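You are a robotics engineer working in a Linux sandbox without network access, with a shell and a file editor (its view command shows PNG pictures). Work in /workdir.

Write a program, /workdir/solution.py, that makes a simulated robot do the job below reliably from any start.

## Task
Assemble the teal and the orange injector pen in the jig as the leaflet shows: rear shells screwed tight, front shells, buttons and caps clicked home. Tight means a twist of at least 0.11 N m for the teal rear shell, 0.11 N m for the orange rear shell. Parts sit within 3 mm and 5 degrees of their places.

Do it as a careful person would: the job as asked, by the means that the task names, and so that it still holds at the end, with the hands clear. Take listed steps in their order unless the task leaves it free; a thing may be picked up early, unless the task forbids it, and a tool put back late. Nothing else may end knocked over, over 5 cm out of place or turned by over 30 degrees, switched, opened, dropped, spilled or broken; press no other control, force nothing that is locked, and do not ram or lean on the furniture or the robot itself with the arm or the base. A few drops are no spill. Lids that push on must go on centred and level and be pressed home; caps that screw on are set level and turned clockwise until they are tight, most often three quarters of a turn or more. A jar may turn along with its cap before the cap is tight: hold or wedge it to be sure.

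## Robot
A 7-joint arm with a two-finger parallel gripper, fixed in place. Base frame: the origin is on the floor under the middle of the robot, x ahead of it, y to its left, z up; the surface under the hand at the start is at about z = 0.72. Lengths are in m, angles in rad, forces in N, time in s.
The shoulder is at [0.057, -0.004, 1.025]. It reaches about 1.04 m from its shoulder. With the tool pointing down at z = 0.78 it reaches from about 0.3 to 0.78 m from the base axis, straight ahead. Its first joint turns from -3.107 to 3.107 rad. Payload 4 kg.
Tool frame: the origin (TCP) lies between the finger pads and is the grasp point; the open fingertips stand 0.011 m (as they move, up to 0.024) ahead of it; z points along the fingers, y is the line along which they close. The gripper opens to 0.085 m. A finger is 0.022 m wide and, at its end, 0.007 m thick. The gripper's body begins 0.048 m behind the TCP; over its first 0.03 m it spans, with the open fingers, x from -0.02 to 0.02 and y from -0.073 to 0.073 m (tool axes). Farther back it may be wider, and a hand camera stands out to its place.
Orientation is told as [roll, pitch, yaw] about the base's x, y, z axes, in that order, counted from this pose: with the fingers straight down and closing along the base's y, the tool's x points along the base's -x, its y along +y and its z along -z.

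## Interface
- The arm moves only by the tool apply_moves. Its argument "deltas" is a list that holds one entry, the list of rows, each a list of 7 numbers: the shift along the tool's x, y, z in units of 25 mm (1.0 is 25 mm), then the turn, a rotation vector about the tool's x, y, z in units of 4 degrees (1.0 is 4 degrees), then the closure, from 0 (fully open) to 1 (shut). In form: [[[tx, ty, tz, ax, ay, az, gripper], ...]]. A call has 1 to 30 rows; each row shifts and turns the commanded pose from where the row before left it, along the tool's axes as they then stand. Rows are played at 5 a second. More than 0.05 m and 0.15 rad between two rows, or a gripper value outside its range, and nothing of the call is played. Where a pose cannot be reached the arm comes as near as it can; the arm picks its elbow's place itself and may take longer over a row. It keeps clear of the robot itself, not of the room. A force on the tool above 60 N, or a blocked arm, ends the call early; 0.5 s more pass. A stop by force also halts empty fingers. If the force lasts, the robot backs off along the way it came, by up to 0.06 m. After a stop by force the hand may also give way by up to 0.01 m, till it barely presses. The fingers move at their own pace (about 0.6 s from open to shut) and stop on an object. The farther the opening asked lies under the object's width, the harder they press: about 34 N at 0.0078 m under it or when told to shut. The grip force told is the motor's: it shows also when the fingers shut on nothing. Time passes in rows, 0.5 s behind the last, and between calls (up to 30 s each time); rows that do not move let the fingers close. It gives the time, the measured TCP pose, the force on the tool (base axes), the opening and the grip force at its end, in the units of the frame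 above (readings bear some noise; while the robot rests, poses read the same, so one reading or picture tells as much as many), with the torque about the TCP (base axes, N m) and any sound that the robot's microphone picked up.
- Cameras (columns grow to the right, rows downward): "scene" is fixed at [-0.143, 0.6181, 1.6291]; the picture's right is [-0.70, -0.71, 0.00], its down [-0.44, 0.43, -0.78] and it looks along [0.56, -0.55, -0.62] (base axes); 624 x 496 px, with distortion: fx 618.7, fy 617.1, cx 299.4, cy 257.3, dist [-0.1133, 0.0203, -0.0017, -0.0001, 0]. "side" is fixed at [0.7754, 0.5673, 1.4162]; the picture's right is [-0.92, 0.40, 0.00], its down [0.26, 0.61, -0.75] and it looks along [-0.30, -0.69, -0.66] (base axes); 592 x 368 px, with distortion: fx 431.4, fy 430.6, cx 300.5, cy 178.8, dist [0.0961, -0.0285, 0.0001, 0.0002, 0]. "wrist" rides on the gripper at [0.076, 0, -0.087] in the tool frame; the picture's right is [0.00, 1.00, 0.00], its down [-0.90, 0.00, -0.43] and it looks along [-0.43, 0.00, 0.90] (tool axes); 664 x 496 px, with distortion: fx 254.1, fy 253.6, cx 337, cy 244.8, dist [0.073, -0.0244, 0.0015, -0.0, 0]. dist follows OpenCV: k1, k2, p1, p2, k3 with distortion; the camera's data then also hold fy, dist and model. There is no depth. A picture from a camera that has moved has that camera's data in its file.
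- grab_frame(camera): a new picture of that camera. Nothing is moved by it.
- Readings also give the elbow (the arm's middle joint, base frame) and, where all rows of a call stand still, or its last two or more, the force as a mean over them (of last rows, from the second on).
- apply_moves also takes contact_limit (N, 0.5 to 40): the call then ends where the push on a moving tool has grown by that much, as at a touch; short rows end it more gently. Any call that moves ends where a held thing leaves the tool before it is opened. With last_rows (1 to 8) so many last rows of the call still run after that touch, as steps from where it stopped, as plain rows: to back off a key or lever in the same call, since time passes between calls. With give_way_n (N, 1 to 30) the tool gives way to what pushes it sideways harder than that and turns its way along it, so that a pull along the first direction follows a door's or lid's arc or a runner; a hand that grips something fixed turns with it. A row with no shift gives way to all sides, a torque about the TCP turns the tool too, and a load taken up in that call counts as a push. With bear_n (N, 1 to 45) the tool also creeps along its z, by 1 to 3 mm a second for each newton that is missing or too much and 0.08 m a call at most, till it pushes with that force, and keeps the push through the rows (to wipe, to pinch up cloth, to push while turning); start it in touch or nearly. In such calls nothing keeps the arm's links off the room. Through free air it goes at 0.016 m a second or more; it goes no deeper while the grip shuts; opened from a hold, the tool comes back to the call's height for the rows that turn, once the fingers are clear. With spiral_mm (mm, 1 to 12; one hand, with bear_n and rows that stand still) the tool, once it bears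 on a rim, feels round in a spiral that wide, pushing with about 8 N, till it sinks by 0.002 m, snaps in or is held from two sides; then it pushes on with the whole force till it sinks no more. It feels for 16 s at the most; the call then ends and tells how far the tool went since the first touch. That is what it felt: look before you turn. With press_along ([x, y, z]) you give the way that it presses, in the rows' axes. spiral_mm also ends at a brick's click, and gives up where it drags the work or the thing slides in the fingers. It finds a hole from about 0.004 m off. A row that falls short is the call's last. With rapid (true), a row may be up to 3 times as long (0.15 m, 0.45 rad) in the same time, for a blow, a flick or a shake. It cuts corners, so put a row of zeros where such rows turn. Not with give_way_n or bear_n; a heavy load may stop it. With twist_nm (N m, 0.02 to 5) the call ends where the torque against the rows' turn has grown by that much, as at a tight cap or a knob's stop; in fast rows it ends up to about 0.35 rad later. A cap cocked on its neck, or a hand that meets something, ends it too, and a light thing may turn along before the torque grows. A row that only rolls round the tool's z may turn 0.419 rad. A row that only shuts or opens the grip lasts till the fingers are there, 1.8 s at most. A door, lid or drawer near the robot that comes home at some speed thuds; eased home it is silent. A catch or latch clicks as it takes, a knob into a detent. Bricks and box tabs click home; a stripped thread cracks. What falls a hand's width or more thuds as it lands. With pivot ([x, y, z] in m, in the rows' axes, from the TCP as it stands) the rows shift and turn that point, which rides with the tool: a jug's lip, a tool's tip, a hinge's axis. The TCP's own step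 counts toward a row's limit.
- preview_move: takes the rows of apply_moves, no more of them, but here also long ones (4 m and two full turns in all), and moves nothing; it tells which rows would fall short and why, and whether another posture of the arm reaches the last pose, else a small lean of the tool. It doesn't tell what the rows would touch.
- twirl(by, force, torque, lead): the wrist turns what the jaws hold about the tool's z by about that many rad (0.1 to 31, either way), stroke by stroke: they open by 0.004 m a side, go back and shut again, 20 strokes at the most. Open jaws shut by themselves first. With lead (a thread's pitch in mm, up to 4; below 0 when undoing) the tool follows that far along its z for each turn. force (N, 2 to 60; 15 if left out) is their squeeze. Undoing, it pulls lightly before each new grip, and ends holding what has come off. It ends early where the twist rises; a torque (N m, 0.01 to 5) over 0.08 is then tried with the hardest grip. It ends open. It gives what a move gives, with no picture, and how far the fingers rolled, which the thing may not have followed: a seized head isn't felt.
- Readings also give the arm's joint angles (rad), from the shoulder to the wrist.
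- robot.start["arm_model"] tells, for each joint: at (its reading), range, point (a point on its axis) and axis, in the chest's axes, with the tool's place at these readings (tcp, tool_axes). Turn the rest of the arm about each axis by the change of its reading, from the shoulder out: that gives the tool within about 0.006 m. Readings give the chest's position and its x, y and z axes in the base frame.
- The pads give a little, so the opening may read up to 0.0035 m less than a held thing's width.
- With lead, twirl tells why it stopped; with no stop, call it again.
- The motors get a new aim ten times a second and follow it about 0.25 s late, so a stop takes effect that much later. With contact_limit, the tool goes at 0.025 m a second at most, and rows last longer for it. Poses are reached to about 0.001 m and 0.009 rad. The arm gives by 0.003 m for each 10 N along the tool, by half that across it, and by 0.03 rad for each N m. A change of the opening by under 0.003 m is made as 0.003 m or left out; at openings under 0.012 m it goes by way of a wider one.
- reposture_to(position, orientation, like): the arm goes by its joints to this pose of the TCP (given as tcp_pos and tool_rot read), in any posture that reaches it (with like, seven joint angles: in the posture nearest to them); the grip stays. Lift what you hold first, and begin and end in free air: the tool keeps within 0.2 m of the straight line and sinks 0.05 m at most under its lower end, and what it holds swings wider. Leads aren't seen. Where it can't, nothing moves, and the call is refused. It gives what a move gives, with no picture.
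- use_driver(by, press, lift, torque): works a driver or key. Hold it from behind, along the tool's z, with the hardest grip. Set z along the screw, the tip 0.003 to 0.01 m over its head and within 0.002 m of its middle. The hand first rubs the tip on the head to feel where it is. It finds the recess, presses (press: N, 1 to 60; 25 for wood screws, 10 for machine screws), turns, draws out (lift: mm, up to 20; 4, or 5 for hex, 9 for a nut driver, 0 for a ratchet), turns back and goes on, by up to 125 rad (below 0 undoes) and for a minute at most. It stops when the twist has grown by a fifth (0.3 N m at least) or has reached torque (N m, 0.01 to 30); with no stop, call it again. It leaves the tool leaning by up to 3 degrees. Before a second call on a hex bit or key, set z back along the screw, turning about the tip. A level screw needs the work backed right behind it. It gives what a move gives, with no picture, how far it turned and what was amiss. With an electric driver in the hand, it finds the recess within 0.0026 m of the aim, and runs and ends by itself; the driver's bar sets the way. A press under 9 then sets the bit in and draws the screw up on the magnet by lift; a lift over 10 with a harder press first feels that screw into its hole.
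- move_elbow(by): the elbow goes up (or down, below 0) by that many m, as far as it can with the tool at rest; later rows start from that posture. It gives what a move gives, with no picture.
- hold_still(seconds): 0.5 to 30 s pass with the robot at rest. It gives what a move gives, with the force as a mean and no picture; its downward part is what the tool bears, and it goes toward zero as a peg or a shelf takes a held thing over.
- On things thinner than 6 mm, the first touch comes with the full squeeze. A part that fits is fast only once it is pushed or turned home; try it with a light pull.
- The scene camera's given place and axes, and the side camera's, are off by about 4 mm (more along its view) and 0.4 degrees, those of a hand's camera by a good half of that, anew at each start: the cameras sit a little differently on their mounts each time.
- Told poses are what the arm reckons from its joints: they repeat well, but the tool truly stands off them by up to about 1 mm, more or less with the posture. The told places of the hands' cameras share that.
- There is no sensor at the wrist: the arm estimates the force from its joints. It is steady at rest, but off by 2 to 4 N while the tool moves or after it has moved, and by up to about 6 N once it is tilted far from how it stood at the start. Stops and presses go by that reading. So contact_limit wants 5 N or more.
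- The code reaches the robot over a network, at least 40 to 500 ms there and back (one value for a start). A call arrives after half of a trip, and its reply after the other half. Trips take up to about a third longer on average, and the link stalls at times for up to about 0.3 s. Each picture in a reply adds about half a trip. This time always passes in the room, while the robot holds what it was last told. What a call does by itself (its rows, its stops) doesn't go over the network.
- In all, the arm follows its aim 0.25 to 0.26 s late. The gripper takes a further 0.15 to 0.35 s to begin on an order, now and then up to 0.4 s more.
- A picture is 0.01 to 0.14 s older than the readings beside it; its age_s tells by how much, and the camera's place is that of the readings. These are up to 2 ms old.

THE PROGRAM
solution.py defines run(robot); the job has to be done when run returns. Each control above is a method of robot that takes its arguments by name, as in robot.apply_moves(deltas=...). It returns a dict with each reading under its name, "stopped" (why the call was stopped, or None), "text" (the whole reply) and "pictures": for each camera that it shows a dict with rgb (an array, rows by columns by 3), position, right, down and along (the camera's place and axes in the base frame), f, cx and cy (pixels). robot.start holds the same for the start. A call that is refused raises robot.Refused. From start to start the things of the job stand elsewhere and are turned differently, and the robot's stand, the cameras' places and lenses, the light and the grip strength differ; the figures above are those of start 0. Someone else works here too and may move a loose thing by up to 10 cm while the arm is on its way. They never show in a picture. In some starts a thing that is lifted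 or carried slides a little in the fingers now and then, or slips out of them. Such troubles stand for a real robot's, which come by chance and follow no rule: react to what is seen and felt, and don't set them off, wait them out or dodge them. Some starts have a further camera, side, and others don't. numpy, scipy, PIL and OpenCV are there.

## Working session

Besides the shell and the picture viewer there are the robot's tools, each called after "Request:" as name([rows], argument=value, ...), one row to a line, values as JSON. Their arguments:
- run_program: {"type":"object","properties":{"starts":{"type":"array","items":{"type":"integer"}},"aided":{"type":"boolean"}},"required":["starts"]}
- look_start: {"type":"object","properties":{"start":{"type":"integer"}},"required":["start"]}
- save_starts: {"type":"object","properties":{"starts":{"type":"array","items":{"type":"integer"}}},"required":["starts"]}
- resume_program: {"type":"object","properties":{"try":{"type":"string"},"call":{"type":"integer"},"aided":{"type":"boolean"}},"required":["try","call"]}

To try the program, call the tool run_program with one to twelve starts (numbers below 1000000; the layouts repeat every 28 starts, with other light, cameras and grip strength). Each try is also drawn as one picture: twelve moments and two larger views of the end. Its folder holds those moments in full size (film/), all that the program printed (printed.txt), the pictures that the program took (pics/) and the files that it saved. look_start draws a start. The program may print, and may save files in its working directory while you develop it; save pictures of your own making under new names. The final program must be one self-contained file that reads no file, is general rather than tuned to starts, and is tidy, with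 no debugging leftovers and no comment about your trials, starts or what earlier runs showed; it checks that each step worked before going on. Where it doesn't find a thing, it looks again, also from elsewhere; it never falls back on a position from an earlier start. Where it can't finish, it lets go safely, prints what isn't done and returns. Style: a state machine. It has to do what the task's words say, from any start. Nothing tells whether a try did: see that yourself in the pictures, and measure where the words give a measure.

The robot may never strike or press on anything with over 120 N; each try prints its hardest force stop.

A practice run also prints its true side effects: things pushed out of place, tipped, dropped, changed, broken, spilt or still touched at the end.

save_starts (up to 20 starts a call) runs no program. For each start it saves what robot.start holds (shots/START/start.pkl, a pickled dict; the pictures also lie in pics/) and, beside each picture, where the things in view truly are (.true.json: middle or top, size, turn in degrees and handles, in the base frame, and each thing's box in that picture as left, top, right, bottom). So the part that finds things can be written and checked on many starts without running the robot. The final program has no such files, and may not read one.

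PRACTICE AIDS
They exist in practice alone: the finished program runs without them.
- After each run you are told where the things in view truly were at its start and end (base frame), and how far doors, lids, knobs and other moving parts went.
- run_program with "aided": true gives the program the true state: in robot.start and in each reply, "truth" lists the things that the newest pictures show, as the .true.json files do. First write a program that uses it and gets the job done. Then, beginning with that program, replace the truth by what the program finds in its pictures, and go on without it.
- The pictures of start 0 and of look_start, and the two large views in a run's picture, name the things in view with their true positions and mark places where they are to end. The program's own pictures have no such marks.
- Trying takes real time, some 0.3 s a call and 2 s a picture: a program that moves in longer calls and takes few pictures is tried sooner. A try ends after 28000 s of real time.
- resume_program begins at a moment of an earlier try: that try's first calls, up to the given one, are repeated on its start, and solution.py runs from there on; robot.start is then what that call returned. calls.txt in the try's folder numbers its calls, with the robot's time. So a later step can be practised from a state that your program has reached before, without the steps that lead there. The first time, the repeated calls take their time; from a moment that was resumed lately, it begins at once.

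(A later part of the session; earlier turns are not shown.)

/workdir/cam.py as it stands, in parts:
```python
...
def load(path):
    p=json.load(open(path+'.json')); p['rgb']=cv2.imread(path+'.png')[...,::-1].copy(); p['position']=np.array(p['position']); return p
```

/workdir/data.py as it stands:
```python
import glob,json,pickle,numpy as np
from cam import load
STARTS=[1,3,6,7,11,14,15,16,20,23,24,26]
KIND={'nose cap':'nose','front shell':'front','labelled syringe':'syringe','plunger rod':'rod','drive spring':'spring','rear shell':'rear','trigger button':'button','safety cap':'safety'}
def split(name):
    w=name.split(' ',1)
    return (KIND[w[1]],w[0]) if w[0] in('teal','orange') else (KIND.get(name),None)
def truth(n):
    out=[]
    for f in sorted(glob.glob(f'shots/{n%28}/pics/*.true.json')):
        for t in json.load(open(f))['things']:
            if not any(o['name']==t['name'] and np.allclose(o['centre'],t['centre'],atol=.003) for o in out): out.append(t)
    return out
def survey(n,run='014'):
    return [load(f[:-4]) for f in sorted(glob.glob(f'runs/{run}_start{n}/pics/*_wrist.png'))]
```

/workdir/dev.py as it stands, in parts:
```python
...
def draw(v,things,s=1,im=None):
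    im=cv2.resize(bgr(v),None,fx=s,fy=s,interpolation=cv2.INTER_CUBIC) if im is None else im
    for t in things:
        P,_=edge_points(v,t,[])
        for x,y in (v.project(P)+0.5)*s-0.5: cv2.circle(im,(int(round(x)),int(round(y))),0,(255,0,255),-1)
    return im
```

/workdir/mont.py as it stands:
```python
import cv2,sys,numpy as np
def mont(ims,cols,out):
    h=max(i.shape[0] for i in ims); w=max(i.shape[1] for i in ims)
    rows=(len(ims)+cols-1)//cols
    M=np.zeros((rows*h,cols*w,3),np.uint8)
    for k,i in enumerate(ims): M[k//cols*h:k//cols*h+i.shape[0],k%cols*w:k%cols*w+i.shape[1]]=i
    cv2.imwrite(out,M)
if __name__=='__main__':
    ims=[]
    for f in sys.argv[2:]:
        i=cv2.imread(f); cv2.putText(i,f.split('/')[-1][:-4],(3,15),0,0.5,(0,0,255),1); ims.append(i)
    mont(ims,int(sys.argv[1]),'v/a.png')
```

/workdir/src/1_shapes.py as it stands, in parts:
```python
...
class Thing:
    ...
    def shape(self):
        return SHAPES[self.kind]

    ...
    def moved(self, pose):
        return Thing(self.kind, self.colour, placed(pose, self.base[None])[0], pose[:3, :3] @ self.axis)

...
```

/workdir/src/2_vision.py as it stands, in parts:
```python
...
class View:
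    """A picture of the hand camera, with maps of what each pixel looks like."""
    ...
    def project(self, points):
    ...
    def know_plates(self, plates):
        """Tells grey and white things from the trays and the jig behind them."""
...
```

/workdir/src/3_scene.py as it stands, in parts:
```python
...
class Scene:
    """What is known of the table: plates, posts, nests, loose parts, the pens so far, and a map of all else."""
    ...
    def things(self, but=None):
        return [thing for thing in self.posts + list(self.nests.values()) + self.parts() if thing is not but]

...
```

```bash
cd /workdir && grep -v '^$' runs/016_start2/printed.txt | cut -c1-200 | sed -n '150,330p' | grep -v "rows 1 {}\|^grasp\|^carry\|^release\|^approach\|^line_up\|^insert\|^check"; grep -h Setback runs/016_start*/printed.txt | uniq -c
```

```text
   pic 52 held seen-held [0.1, 0.0, 0.4] axis [0.3, -0.0, 0.0] share 0.60 true-est [0.6, -0.3, 0.0] tilt 0 yaw -115.0
   pic 53 held seen-held [0.1, 0.4, 0.8] axis [-0.0, 0.0, -0.0] share 0.62 true-est [0.8, -0.3, 0.5] tilt 0 yaw -118.0
   pic 53 pen [674.8, -0.1] share 0.44 true-est [0.2, 0.1, 0.0] tilt 0 yaw -72.0
   pic 54 held seen-held [1.7, 0.2, -1.0] axis [-1.5, -0.0, 0.0] share 0.61 true-est [0.3, 0.5, 0.7] tilt 0 yaw -118.0
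   pic 54 pen [675.0, 0.1] share 0.46 true-est [-0.0, -0.1, 0.0] tilt 0 yaw -72.0
      call 146 t 225.8 rows 3 {'contact_limit': 8} p [674.8, -0.1, 832.5] F [0.7, 0.6, 3.5] Mz 0.26 w 20.7 ff 37.4  
   pic 55 pen [675.4, -0.2] share 0.44 true-est [-0.4, 0.2, 0.0] tilt 0 yaw -72.0
   pic 55 recognise orange syringe 0.00 (0.0, 0.57, 0.0) base [675.4, -0.2, 738.1] true-est [0.6, 0.2, 0.9] tilt 0 yaw -118.0
choose [call 149 t 228.1 cpu 57] ('plunger rod', 'teal')
   plunger rod at [796.0, -145.0, 749.0] ax [0.0, 0.0, 1.0] -> [675.0, 90.0, 803.0] ax [0.0, 0.0, 1.0] tilt 20 base [-19.0, 0.0, 62.0] room [12.0, 12.0] drop 0.0 pick [0.3, 0.18, 0.53] place [0.35, -0
   pic 56 recognise plunger rod 0.39 (0.9, 0.17, 1.0) base [795.2, -144.9, 720.0] true-est [0.8, -0.1, 0.0] tilt 0 yaw -135.0
   pic 57 recognise plunger rod 0.41 (0.94, 0.18, 2.0) base [795.9, -144.9, 720.0] true-est [0.1, -0.1, 0.0] tilt 0 yaw -135.0
      call 155 t 237.0 rows 2 {'contact_limit': 10} p [792.5, -145.7, 783.8] F [1.1, -0.9, 0.6] Mz 0.29 w 22.3 ff 0.1  
   pic 58 held seen-held [-4.7, 0.1, 0.3] axis [3.4, -0.0, 1.4] share 0.39 true-est [0.2, -0.5, 0.0] tilt 1 yaw -135.0
   pic 59 held seen-held [-5.1, 0.1, 0.9] axis [3.2, -0.0, 1.3] share 0.49 true-est [0.3, -0.3, -0.4] tilt 0 yaw -147.0
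   pic 59 pen [675.1, 90.0] share 0.49 true-est [-0.1, -0.0, 0.0] tilt 0 yaw -109.0
   pic 60 held seen-held [-5.0, 0.2, 0.9] axis [3.2, -0.0, 1.3] share 0.47 true-est [-0.2, -0.0, -0.3] tilt 0 yaw -147.0
   pic 60 pen [675.3, 89.8] share 0.50 true-est [-0.3, 0.2, 0.0] tilt 0 yaw -109.0
      call 163 t 246.8 rows 2 {'contact_limit': 8} p [672.1, 89.4, 867.5] F [0.2, -0.1, 3.3] Mz 0.06 w 10.3 ff 45.2  
   pic 61 pen [675.4, 89.8] share 0.44 true-est [-0.4, 0.2, 0.0] tilt 0 yaw -109.0
   pic 61 recognise plunger rod 0.13 (0.54, 0.3, 0.2) base [675.4, 89.8, 804.5] true-est [-0.4, 0.2, -1.5] tilt 0 yaw -148.0
choose [call 166 t 249.1 cpu 60] ('plunger rod', 'orange')
   plunger rod at [579.0, 407.0, 749.0] ax [0.0, 0.0, 1.0] -> [675.0, -0.0, 803.0] ax [0.0, 0.0, 1.0] tilt 0 base [0.0, 0.0, 61.0] room [12.0, 12.0] drop 0.0 pick [-0.0, 0.0, -0.0] place [-0.0, 0.0, -
   pic 62 recognise plunger rod 0.43 (0.87, 0.21, 1.0) base [579.1, 407.1, 720.0] true-est [-0.1, -0.1, 0.0] tilt 0 yaw -108.0
   pic 63 recognise plunger rod 0.49 (0.91, 0.26, 2.0) base [579.0, 407.0, 720.0] true-est [0.0, 0.0, 0.0] tilt 0 yaw -108.0
      call 172 t 257.3 rows 2 {'contact_limit': 10} p [578.7, 407.0, 779.8] F [0.3, 0.6, 1.2] Mz 0.16 w 21.6 ff 0.0  
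   pic 64 held seen-held [0.3, 0.2, -0.4] axis [-0.4, -0.0, 0.0] share 0.20 true-est [0.1, -0.1, 0.0] tilt 0 yaw -108.0
   pic 65 held seen-held [0.0, 0.1, 0.2] axis [-0.1, -0.0, 0.0] share 0.48 true-est [0.2, 0.4, -0.1] tilt 0 yaw -132.0
   pic 65 pen [675.6, -0.2] share 0.39 true-est [-0.6, 0.2, 0.0] tilt 0 yaw -72.0
   pic 66 held seen-held [0.4, 0.1, 0.1] axis [-0.1, -0.0, 0.0] share 0.47 true-est [0.6, 0.2, -0.1] tilt 0 yaw -132.0
   pic 66 pen [675.7, -0.1] share 0.40 true-est [-0.7, 0.1, 0.0] tilt 0 yaw -72.0
      call 180 t 267.9 rows 2 {'contact_limit': 8} p [675.8, -0.7, 863.7] F [1.5, 0.0, 3.0] Mz 0.21 w 9.9 ff 45.2  
   pic 67 pen [675.5, -0.6] share 0.34 true-est [-0.5, 0.6, 0.0] tilt 0 yaw -72.0
   pic 67 recognise plunger rod 0.37 (0.77, 0.18, 0.5) base [675.5, -0.6, 803.3] true-est [0.5, -0.4, -0.3] tilt 0 yaw -132.0
choose [call 183 t 270.2 cpu 62] ('spring', 'teal')
   spring at [547.0, 81.0, 737.0] ax [0.0, 0.0, 1.0] -> [675.0, 90.0, 836.0] ax [0.0, 0.0, 1.0] tilt 0 base [0.0, 0.0, 32.0] room [12.0, 12.0] drop 0.0 pick [-0.0, 0.0, -0.0] place [-0.0, 0.0, 0.79]
   pic 68 recognise spring 0.59 (0.85, 0.42, 1.0) base [546.8, 79.0, 720.0] true-est [1.2, 1.0, 0.0] tilt 0 yaw 81.0
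   pic 69 recognise spring 0.59 (0.89, 0.39, 2.0) base [546.8, 79.0, 720.0] true-est [1.2, 1.0, 0.0] tilt 0 yaw 81.0
      call 189 t 280.2 rows 2 {'contact_limit': 10} p [547.0, 78.7, 751.9] F [1.5, 1.2, 1.1] Mz 0.25 w 26.9 ff 0.0  
   pic 70 held seen-held [-1.2, 0.1, 0.1] axis [0.8, -0.0, 0.0] share 0.36 true-est [1.1, 0.4, 0.0] tilt 0 yaw 81.0
   pic 71 held seen-held [-3.8, 0.1, -0.1] axis [2.5, -0.0, 0.1] share 0.36 true-est [0.7, 1.2, 0.0] tilt 0 yaw 125.0
   pic 71 pen [675.4, 89.9] share 0.38 true-est [-0.4, 0.1, 0.0] tilt 0 yaw -109.0
   pic 72 held seen-held [-1.2, 0.3, -0.9] axis [0.3, -0.0, 0.0] share 0.31 true-est [1.2, 1.4, 0.1] tilt 0 yaw 125.0
   pic 72 pen [675.5, 89.9] share 0.37 true-est [-0.5, 0.1, 0.0] tilt 0 yaw -109.0
      call 197 t 289.9 rows 2 {'contact_limit': 8} p [675.6, 89.6, 867.6] F [0.8, -0.3, 2.8] Mz 0.18 w 15.2 ff 39.9  
   pic 73 pen [675.3, 89.9] share 0.35 true-est [-0.3, 0.1, 0.0] tilt 0 yaw -109.0
   pic 73 recognise spring 0.30 (0.63, 0.23, 0.3) base [675.3, 89.9, 836.2] true-est [0.7, 1.1, -0.2] tilt 0 yaw 125.0
choose [call 200 t 292.2 cpu 65] ('spring', 'orange')
   spring at [613.0, 215.0, 749.0] ax [0.0, 0.0, 1.0] -> [676.0, -1.0, 836.0] ax [0.0, 0.0, 1.0] tilt 0 base [0.0, 0.0, 52.0] room [12.0, 12.0] drop 0.0 pick [-0.0, 0.0, 0.79] place [-0.0, 0.0, -0.0]
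   pic 74 recognise spring 0.56 (0.76, 0.42, 1.0) base [613.6, 214.5, 732.0] true-est [0.4, 1.5, 0.0] tilt 0 yaw 135.0
   pic 75 recognise spring 0.54 (0.73, 0.4, 1.7) base [614.1, 216.4, 732.0] true-est [-0.1, -0.4, 0.0] tilt 0 yaw 135.0
      call 206 t 300.9 rows 2 {'contact_limit': 10} p [613.9, 216.6, 783.8] F [1.0, 0.2, 0.8] Mz 0.23 w 26.5 ff 0.0  
   pic 76 held seen-held [-0.4, -0.1, -1.5] axis [-0.2, 0.0, 0.0] share 0.36 true-est [0.0, -0.5, 0.0] tilt 1 yaw 135.0
   pic 77 held seen-held [0.8, 0.0, -2.3] axis [-1.4, 0.0, 0.0] share 0.35 true-est [-0.5, 0.2, -0.2] tilt 1 yaw 71.0
   pic 77 pen [676.6, -0.1] share 0.32 true-est [-1.6, 0.1, 0.0] tilt 0 yaw -72.0
   pic 78 held seen-held [-2.1, -0.0, -1.5] axis [2.2, 0.0, 0.0] share 0.34 true-est [-0.1, 0.6, -0.3] tilt 1 yaw 71.0
   pic 78 pen [676.7, -0.1] share 0.32 true-est [-1.7, 0.1, 0.0] tilt 0 yaw -72.0
      call 214 t 311.6 rows 2 {'contact_limit': 8} p [677.3, 0.4, 887.5] F [1.2, 0.9, 3.3] Mz 0.36 w 15.6 ff 42.4  
   pic 79 pen [675.5, -0.2] share 0.34 true-est [-0.5, 0.2, 0.0] tilt 0 yaw -72.0
   pic 79 recognise spring 0.27 (0.69, 0.16, 0.3) base [675.5, -0.2, 836.8] true-est [0.5, 0.2, -0.8] tilt 0 yaw 71.0
choose [call 217 t 313.9 cpu 68] ('rear shell', 'teal')
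   teal rear shell at [628.0, 301.0, 774.0] ax [0.0, 0.0, 1.0] -> [675.0, 90.0, 804.0] ax [0.0, 0.0, 1.0] tilt 0 base [0.0, 0.0, 77.0] room [12.0, 12.0] drop 0.0 pick [-0.0, 0.0, -0.0] place [-0.0, 0.
   pic 80 recognise teal rear shell 0.61 (0.77, 0.48, 0.5) base [627.7, 301.0, 732.0] true-est [0.3, -0.0, 0.0] tilt 0 yaw -89.0
   pic 81 recognise teal rear shell 0.64 (0.84, 0.49, 1.0) base [627.8, 301.0, 732.0] true-est [0.2, 0.0, 0.0] tilt 0 yaw -89.0
      call 223 t 323.5 rows 2 {'contact_limit': 10} p [627.5, 300.7, 808.6] F [0.5, 0.7, 1.4] Mz 0.19 w 41.6 ff 0.1  
   pic 82 held seen-held [-0.4, 0.1, -0.9] axis [0.8, 0.0, 0.0] share 0.46 true-est [0.1, 0.1, -0.0] tilt 0 yaw -89.0
   pic 83 held seen-held [-0.3, -0.4, 0.8] axis [-0.1, -0.0, -0.0] share 0.50 true-est [0.5, 0.3, -0.1] tilt 1 yaw -107.0
   pic 83 pen [675.7, 89.9] share 0.38 true-est [-0.7, 0.1, 0.0] tilt 0 yaw -109.0
   pic 84 held seen-held [-0.1, 0.1, 0.4] axis [-0.1, -0.0, -0.0] share 0.51 true-est [0.6, 0.6, 0.6] tilt 1 yaw -107.0
   pic 84 pen [675.9, 90.0] share 0.38 true-est [-0.9, 0.0, 0.0] tilt 0 yaw -109.0
      call 231 t 334.8 rows 3 {'contact_limit': 8} p [676.0, 90.0, 880.9] F [0.4, 0.4, 4.5] Mz 0.24 w 28.8 ff 40.2  
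   pic 85 pen [675.2, 89.9] share 0.44 true-est [-0.2, 0.1, 0.0] tilt 0 yaw -108.0 | true-est [-0.2, 0.1, -0.0] tilt 0 yaw -107.0
   pic 85 recognise teal rear shell 0.62 (0.75, 0.52, 0.5) base [675.2, 89.9, 804.1] true-est [-0.2, 0.1, -0.1] tilt 0 yaw -107.0
choose [call 234 t 337.1 cpu 71] ('rear shell', 'teal')
screw [call 234 t 337.1 cpu 71] 
   pic 86 pen [675.5, 90.2] share 0.43 true-est [-0.5, -0.2, 0.0] tilt 0 yaw -108.0 | true-est [-0.5, -0.2, -0.0] tilt 0 yaw -107.0
      call 238 t 346.2 rows 2 {'contact_limit': 10} p [675.9, 90.1, 875.7] F [0.8, 0.4, 1.1] Mz 0.14 w 41.6 ff 0.1  
      call 240 t 357.8 rows 21 {'bear_n': 12, 'twist_nm': 0.6} p [676.4, 90.1, 873.6] F [-1.9, 0.2, 13.5] Mz 0.27 w 28.8 ff 44.4  
Setback in state screw: row 1 steps farther than a row can; nothing moved
recover [call 242 t 359.9 cpu 71] 
survey [call 244 t 361.6 cpu 71] 
   mount [0.2, -1.7, -1.5, -1.1, 0.0, 1.8] missing [] posts 16
     orange trigger button [549.0, -249.0, 740.0] [0.0, 0.0, 1.0] (0.9, 0.71, 2.8)
     teal trigger button [504.0, 300.0, 740.0] [0.0, 0.0, 1.0] (0.84, 0.61, 2.2)
     orange safety cap [618.0, -133.0, 743.0] [0.0, 0.0, 1.0] (0.84, 0.57, 3.9)
     teal safety cap [568.0, 180.0, 743.0] [0.0, 0.0, 1.0] (0.66, 0.59, 1.7)
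     orange rear shell [673.0, -257.0, 774.0] [0.0, 0.0, 1.0] (0.89, 0.51, 4.1)
choose [call 283 t 418.6 cpu 78] ('rear shell', 'teal')
screw [call 283 t 418.6 cpu 78] 
   pic 106 pen [675.3, 90.7] share 0.45 true-est [-0.3, -0.7, 0.0] tilt 0 yaw -116.0 | true-est [-0.3, -0.7, -1.0] tilt 0 yaw -45.0
      call 288 t 435.1 rows 2 {'contact_limit': 10} p [675.7, 90.8, 874.8] F [1.6, 0.0, 1.0] Mz 0.23 w 41.6 ff 0.2  
      call 290 t 446.2 rows 21 {'bear_n': 12, 'twist_nm': 0.6} p [676.0, 90.9, 873.6] F [-0.9, 0.7, 11.1] Mz 0.11 w 28.3 ff 45.1  
Setback in state screw: row 1 steps farther than a row can; nothing moved
recover [call 292 t 448.4 cpu 78] 
survey [call 294 t 449.9 cpu 78] 
   mount [0.2, -1.7, -1.5, -1.1, 0.0, 1.8] missing [] posts 16
     orange trigger button [549.0, -249.0, 740.0] [0.0, 0.0, 1.0] (0.88, 0.7, 2.0)
     teal trigger button [504.0, 300.0, 740.0] [0.0, 0.0, 1.0] (0.8, 0.58, 2.4)
     orange safety cap [618.0, -133.0, 743.0] [0.0, 0.0, 1.0] (0.85, 0.57, 5.0)
     teal safety cap [568.0, 180.0, 743.0] [0.0, 0.0, 1.0] (0.77, 0.56, 3.2)
     orange rear shell [673.0, -256.0, 774.0] [0.0, 0.0, 1.0] (0.87, 0.49, 3.6)
choose [call 333 t 501.0 cpu 84] ('rear shell', 'teal')
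screw [call 333 t 501.0 cpu 84] 
   pic 126 pen [675.0, 90.5] share 0.35 true-est [1.0, -0.5, 0.0] tilt 0 yaw -126.0 | true-est [1.0, -0.5, -3.0] tilt 0 yaw 18.0
      call 337 t 512.1 rows 2 {'contact_limit': 10} p [675.7, 90.4, 875.2] F [1.6, 1.2, 1.2] Mz 0.38 w 41.2 ff 0.1  
      call 339 t 523.3 rows 21 {'bear_n': 12, 'twist_nm': 0.6} p [676.0, 90.7, 873.4] F [-1.9, 0.4, 10.8] Mz 0.26 w 28.3 ff 44.9  
Setback in state screw: row 1 steps farther than a row can; nothing moved
recover [call 341 t 525.6 cpu 85] 
survey [call 343 t 527.1 cpu 85] 
     27 Setback in state screw: row 1 steps farther than a row can; nothing moved
```

```bash
cd /workdir && ls runs/016_start2/pics | head -5; cat >> dev.py <<'EOF'
import pickle
def _obj(o):
    if isinstance(o,tuple) and len(o)==2 and o[0] in('Thing','Plate','Move','Spot'):
        x=object.__new__(globals()[o[0]]); x.__dict__.update({k:_obj(v) for k,v in o[1].items()}); return x
    if isinstance(o,list): return [_obj(v) for v in o]
    if isinstance(o,dict): return {k:_obj(v) for k,v in o.items()}
    return o
class Ctx(dict):
    __getattr__=dict.__getitem__
    def picture(s): return load(s.file)
    def view(s,know=True,mount=None):
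        v=View(s.picture(),s.pose,s.opening,s.mount if mount is None else mount)
        if know: v.know_plates(s.plates)
        return v
    def scene(s):
        S=Scene(); S.mount,S.plates,S.posts,S.loose,S.nests,S.pens=s.mount.copy(),s.plates,s.posts,s.loose,s.nests,s.pens; return S
def ctxs(run):
    d=glob.glob(f'/workdir/runs/{run}')[0]; out={}; files=sorted(glob.glob(d+'/pics/*_wrist.png'),key=lambda f:int(f.split('/')[-1].split('_')[0]))[1:]
    with open(d+'/ctx.pkl','rb') as f:
        while True:
            try: c=Ctx(_obj(pickle.load(f)))
            except EOFError: break
            if c.pic<=len(files): c['file']=files[c.pic-1][:-4]; c['run']=run; out[c.pic]=c
    return out
def crop(c,things,s=3,size=(200,260),at=None):
    v=c.view(False); im=draw(v,things,s); x,y=np.int32(v.project((things[0].centre if at is None else at)[None])[0]*s); w,h=size[0]*s//2,size[1]*s//2
    im=cv2.copyMakeBorder(im,h,h,w,w,0); im=im[max(y,0):max(y,0)+2*h,max(x,0):max(x,0)+2*w].copy(); cv2.putText(im,f'{c.pic} {c.state}',(5,20),0,0.6,(0,255,255),2); return im
def sheet(ims,cols,path='v/a.png'):
    h=max(i.shape[0] for i in ims); w=max(i.shape[1] for i in ims); out=np.zeros((h*-(-len(ims)//cols),w*cols,3),np.uint8)
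    for k,i in enumerate(ims): out[k//cols*h:k//cols*h+i.shape[0],k%cols*w:k%cols*w+i.shape[1]]=i
    cv2.imwrite(path,out)
EOF
python3 -c "
from dev import *
C=ctxs('016_start2'); print(len(C), C[22].eye, C[22].picture()['position'])
sheet([crop(C[i],[C[i].held.moved(C[i].pose)],3,(110,130)) for i in (22,23,24,34,35,36,58,59,60,70,71,72)],6)"; for n in 0 7; do grep -h "held seen" runs/016_start$n/printed.txt | cut -c1-140; done | awk '{print}' | head -70
```

```text
000_scene.json
000_scene.png
000_side.json
000_side.png
000_wrist.json
246 [0.5776 0.2046 0.8627] [0.5776 0.2046 0.8627]
   pic 22 held seen-held [0.1, 0.3, 0.2] axis [-0.5, -0.0, 0.0] share 0.66 true-est [0.5, -0.5, -0.0] tilt 0 yaw -106.0
   pic 23 held seen-held [-1.2, 0.7, 2.8] axis [-4.7, -0.0, 0.2] share 0.64 true-est [0.2, -0.5, 0.5] tilt 1 yaw -123.0
   pic 24 held seen-held [-1.6, 0.6, 3.0] axis [-4.9, -0.0, 0.2] share 0.52 true-est [-0.1, -1.2, -0.2] tilt 1 yaw -123.0
   pic 28 held seen-held [0.2, 0.0, -1.8] axis [0.5, -0.0, 0.0] share 0.67 true-est [0.1, -1.1, -0.0] tilt 0 yaw -160.0
   pic 29 held seen-held [0.5, 0.4, -0.5] axis [-0.1, -0.0, 0.0] share 0.69 true-est [0.3, -0.8, -0.2] tilt 0 yaw -165.0
   pic 30 held seen-held [0.4, 0.2, -0.8] axis [-0.0, -0.0, 0.0] share 0.65 true-est [-0.1, -0.9, 0.5] tilt 0 yaw -165.0
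   pic 34 held seen-held [-0.0, 0.5, 0.2] axis [-0.4, 0.0, 0.0] share 0.64 true-est [0.5, -0.9, 0.0] tilt 0 yaw -103.0
   pic 35 held seen-held [-0.5, 0.2, 0.3] axis [-3.6, 0.0, 0.1] share 0.65 true-est [0.4, -1.1, -0.7] tilt 0 yaw -94.0
   pic 36 held seen-held [-1.1, 0.2, 2.4] axis [-4.5, 0.0, 0.2] share 0.52 true-est [1.0, -0.5, -0.2] tilt 0 yaw -94.0
   pic 40 held seen-held [-0.4, 0.3, 1.2] axis [-0.4, -0.0, -0.0] share 0.49 true-est [0.6, -0.1, 0.0] tilt 1 yaw -106.0
   pic 41 held seen-held [-0.6, 0.1, 1.6] axis [-0.3, 0.0, -0.0] share 0.54 true-est [0.4, -0.7, 0.2] tilt 1 yaw -130.0
   pic 42 held seen-held [-0.5, 0.1, 1.9] axis [-0.5, 0.0, -0.0] share 0.53 true-est [0.6, -0.9, -0.1] tilt 0 yaw -130.0
   pic 46 held seen-held [-0.9, 0.3, 2.1] axis [-0.6, 0.0, 0.0] share 0.46 true-est [0.1, -0.4, -0.0] tilt 0 yaw -103.0
   pic 47 held seen-held [-0.9, 0.4, 1.5] axis [-0.3, 0.0, 0.0] share 0.48 true-est [-0.3, -0.2, -0.3] tilt 1 yaw -85.0
   pic 48 held seen-held [-0.8, 0.6, 0.8] axis [-0.1, 0.0, 0.0] share 0.53 true-est [0.5, -1.1, -0.6] tilt 1 yaw -85.0
   pic 52 held seen-held [0.5, -0.1, -0.7] axis [0.1, -0.0, 0.0] share 0.61 true-est [0.4, -0.0, -0.0] tilt 0 yaw -165.0
   pic 53 held seen-held [0.4, 0.0, -1.3] axis [0.2, -0.0, 0.0] share 0.63 true-est [0.7, -0.6, -0.1] tilt 0 yaw -151.0
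   pic 54 held seen-held [0.7, -0.1, -1.2] axis [0.1, -0.0, 0.0] share 0.63 true-est [0.8, -0.6, 0.5] tilt 0 yaw -151.0
   pic 58 held seen-held [1.5, 0.3, -1.0] axis [-1.5, 0.0, 0.0] share 0.62 true-est [-0.1, -0.6, -0.0] tilt 0 yaw -34.0
   pic 59 held seen-held [1.5, 0.3, -1.6] axis [-1.1, 0.0, 0.0] share 0.62 true-est [0.1, -0.4, -0.2] tilt 0 yaw -19.0
   pic 60 held seen-held [1.6, 0.3, -2.1] axis [-1.1, -0.0, 0.0] share 0.65 true-est [0.6, -0.6, -0.0] tilt 0 yaw -19.0
   pic 64 held seen-held [0.4, 0.3, -1.0] axis [-0.1, -0.0, 0.0] share 0.38 true-est [-0.2, -0.8, 0.0] tilt 0 yaw -59.0
   pic 65 held seen-held [0.0, 0.3, -0.4] axis [0.1, 0.0, -0.0] share 0.48 true-est [-0.6, -0.8, 0.1] tilt 0 yaw -54.0
   pic 66 held seen-held [0.3, 0.2, -0.9] axis [0.2, 0.0, -0.0] share 0.45 true-est [-0.1, -0.6, 0.2] tilt 0 yaw -54.0
   pic 70 held seen-held [-0.5, -0.2, 0.3] axis [0.3, 0.0, 0.1] share 0.29 true-est [0.3, -0.4, -0.0] tilt 0 yaw 43.0
   pic 71 held seen-held [0.5, 0.0, -0.3] axis [-0.2, 0.0, -0.0] share 0.49 true-est [0.3, -0.6, 0.1] tilt 0 yaw 51.0
   pic 72 held seen-held [0.3, 0.0, 0.2] axis [-0.1, 0.0, -0.0] share 0.43 true-est [0.1, -0.8, 0.0] tilt 0 yaw 51.0
   pic 78 held seen-held [-2.4, 0.1, -0.0] axis [2.3, -0.0, 0.0] share 0.49 true-est [1.4, -0.9, -0.0] tilt 0 yaw 66.0
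   pic 79 held seen-held [-3.2, -0.1, -0.3] axis [2.6, -0.0, 0.1] share 0.37 true-est [0.9, 0.3, -0.5] tilt 0 yaw 134.0
   pic 80 held seen-held [-3.6, -0.2, -0.6] axis [1.9, -0.0, 0.0] share 0.42 true-est [0.8, 0.5, 0.2] tilt 0 yaw 134.0
   pic 84 held seen-held [-1.7, 0.3, -0.1] axis [0.7, -0.0, 0.0] share 0.50 true-est [0.7, -0.5, 0.0] tilt 0 yaw -76.0
   pic 85 held seen-held [-4.2, 0.5, -0.4] axis [2.0, 0.0, 0.0] share 0.48 true-est [-0.1, -0.6, 0.3] tilt 0 yaw -101.0
   pic 86 held seen-held [-4.0, 0.1, -0.5] axis [1.6, -0.0, 0.0] share 0.38 true-est [-0.0, -0.8, 0.3] tilt 0 yaw -101.0
   pic 90 held seen-held [-0.5, 0.0, -0.2] axis [0.2, 0.0, 0.0] share 0.45 true-est [0.1, -0.2, -0.0] tilt 0 yaw -106.0
   pic 91 held seen-held [-0.2, 0.2, 0.6] axis [-0.2, 0.0, 0.0] share 0.50 true-est [0.6, 0.2, 0.1] tilt 0 yaw -82.0
   pic 92 held seen-held [-0.6, 0.2, 0.6] axis [-0.2, -0.0, 0.0] share 0.51 true-est [-0.0, -0.2, -0.1] tilt 0 yaw -81.0
   pic 22 held seen-held [0.4, -0.2, -0.3] axis [-0.5, 0.0, 0.0] share 0.66 true-est [-0.2, -0.9, 0.0] tilt 0 yaw -111.0
   pic 23 held seen-held [-1.6, 0.2, 2.6] axis [-4.7, -0.0, 0.2] share 0.65 true-est [-0.5, -1.1, 0.6] tilt 0 yaw 161.0
   pic 24 held seen-held [-1.2, 0.1, 0.9] axis [-0.7, 0.0, 0.0] share 0.63 true-est [-0.5, -1.4, -0.2] tilt 0 yaw 160.0
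   pic 28 held seen-held [-0.7, -0.0, 1.7] axis [0.9, 0.0, -0.3] share 0.54 true-est [-0.3, -1.5, -0.0] tilt 1 yaw 96.0
   pic 29 held seen-held [-0.9, 0.1, 0.9] axis [0.4, 0.0, -0.1] share 0.44 true-est [-0.6, -1.0, 0.4] tilt 0 yaw -34.0
   pic 30 held seen-held [-0.9, 0.1, 0.6] axis [0.3, 0.0, -0.1] share 0.54 true-est [-0.3, -0.6, -0.1] tilt 0 yaw -34.0
   pic 34 held seen-held [0.8, -0.1, -0.5] axis [-0.7, -0.0, 0.0] share 0.64 true-est [-0.2, -0.8, -0.0] tilt 0 yaw -89.0
   pic 35 held seen-held [-0.7, -0.1, 1.5] axis [-1.3, -0.0, 0.0] share 0.68 true-est [-0.3, -0.4, 0.6] tilt 1 yaw -17.0
   pic 36 held seen-held [-0.5, -0.4, 1.7] axis [-1.5, 0.0, 0.0] share 0.64 true-est [-0.4, -0.9, 0.1] tilt 1 yaw -17.0
   pic 40 held seen-held [-0.6, 0.1, 2.1] axis [-0.9, -0.0, 0.0] share 0.49 true-est [-0.1, -0.6, -0.0] tilt 1 yaw -111.0
   pic 41 held seen-held [-0.3, 0.1, -1.6] axis [0.4, -0.0, 0.0] share 0.54 true-est [-0.4, -0.4, 0.1] tilt 1 yaw 156.0
   pic 42 held seen-held [-0.9, -0.1, 1.9] axis [-0.4, 0.0, 0.0] share 0.56 true-est [-0.2, -1.0, 0.2] tilt 1 yaw 156.0
   pic 46 held seen-held [-1.0, 0.1, 2.6] axis [-0.4, 0.0, -0.1] share 0.56 true-est [-0.7, -1.3, -0.0] tilt 0 yaw -88.0
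   pic 47 held seen-held [-0.5, 0.0, 1.1] axis [-0.2, 0.0, -0.0] share 0.57 true-est [-0.8, -0.1, 0.2] tilt 0 yaw -9.0
   pic 48 held seen-held [-0.3, -0.0, 0.8] axis [-0.1, 0.0, -0.0] share 0.53 true-est [-0.6, -0.7, 0.3] tilt 0 yaw -9.0
   pic 52 held seen-held [0.6, 0.1, -1.6] axis [0.1, 0.0, 0.0] share 0.66 true-est [-0.2, -0.7, 0.0] tilt 1 yaw -127.0
   pic 53 held seen-held [0.3, 0.0, -1.2] axis [0.1, 0.0, 0.0] share 0.68 true-est [-0.2, -0.7, -0.1] tilt 0 yaw 158.0
   pic 54 held seen-held [0.1, 0.1, -1.5] axis [0.1, 0.0, 0.0] share 0.69 true-est [-0.7, -1.5, 0.2] tilt 0 yaw 158.0
   pic 58 held seen-held [0.1, -0.4, -0.7] axis [0.2, -0.0, 0.0] share 0.62 true-est [0.2, -0.7, 0.0] tilt 1 yaw -104.0
   pic 59 held seen-held [1.3, -0.4, -2.3] axis [-1.1, -0.0, 0.0] share 0.59 true-est [-0.6, -0.1, 0.8] tilt 1 yaw -18.0
   pic 60 held seen-held [1.1, -0.4, -2.3] axis [-0.9, -0.0, 0.0] share 0.61 true-est [-0.8, -0.3, -0.1] tilt 1 yaw -17.0
   pic 64 held seen-held [-0.0, -0.0, 0.0] axis [-0.0, -0.0, -0.0] share 0.33 true-est [-0.7, -0.8, 0.0] tilt 0 yaw 73.0
   pic 65 held seen-held [-0.5, -0.4, 0.6] axis [0.1, -0.0, 0.0] share 0.44 true-est [-0.3, -0.3, -0.5] tilt 0 yaw 81.0
   pic 66 held seen-held [-0.1, -0.1, 0.2] axis [0.1, 0.0, 0.0] share 0.46 true-est [-0.0, -1.5, 0.1] tilt 0 yaw 81.0
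   pic 70 held seen-held [-0.7, 0.4, 0.1] axis [-0.0, 0.0, -0.0] share 0.36 true-est [-1.2, -0.5, 0.0] tilt 1 yaw -34.0
   pic 71 held seen-held [-1.0, 0.1, 0.8] axis [0.1, 0.0, 0.0] share 0.48 true-est [-1.1, -1.0, 0.1] tilt 0 yaw -55.0
   pic 72 held seen-held [-1.0, 0.1, 0.9] axis [0.1, 0.0, 0.0] share 0.49 true-est [-0.9, -0.3, -0.2] tilt 0 yaw -55.0
   pic 76 held seen-held [-0.5, 0.0, 0.6] axis [0.2, -0.0, 0.0] share 0.46 true-est [0.0, -1.7, 0.0] tilt 0 yaw 137.0
   pic 77 held seen-held [-0.8, 0.1, -0.7] axis [0.5, -0.0, 0.0] share 0.53 true-est [-0.5, -0.9, 0.5] tilt 0 yaw 68.0
   pic 78 held seen-held [-0.5, 0.2, -0.7] axis [0.1, -0.0, 0.0] share 0.49 true-est [-0.8, -1.1, -0.4] tilt 1 yaw 67.0
   pic 82 held seen-held [-0.2, 0.1, -0.4] axis [-0.5, 0.0, 0.0] share 0.44 true-est [1.0, -0.9, 0.0] tilt 0 yaw 123.0
   pic 83 held seen-held [1.7, -0.1, -1.1] axis [-2.2, -0.0, 0.0] share 0.60 true-est [1.5, 0.1, -0.3] tilt 0 yaw 170.0
   pic 84 held seen-held [-1.9, 0.1, -0.6] axis [0.4, -0.0, 0.0] share 0.44 true-est [1.0, -0.3, 0.7] tilt 0 yaw 170.0
   pic 88 held seen-held [0.5, -0.1, -0.6] axis [0.1, 0.0, 0.0] share 0.59 true-est [0.1, -0.9, 0.0] tilt 0 yaw -111.0
```

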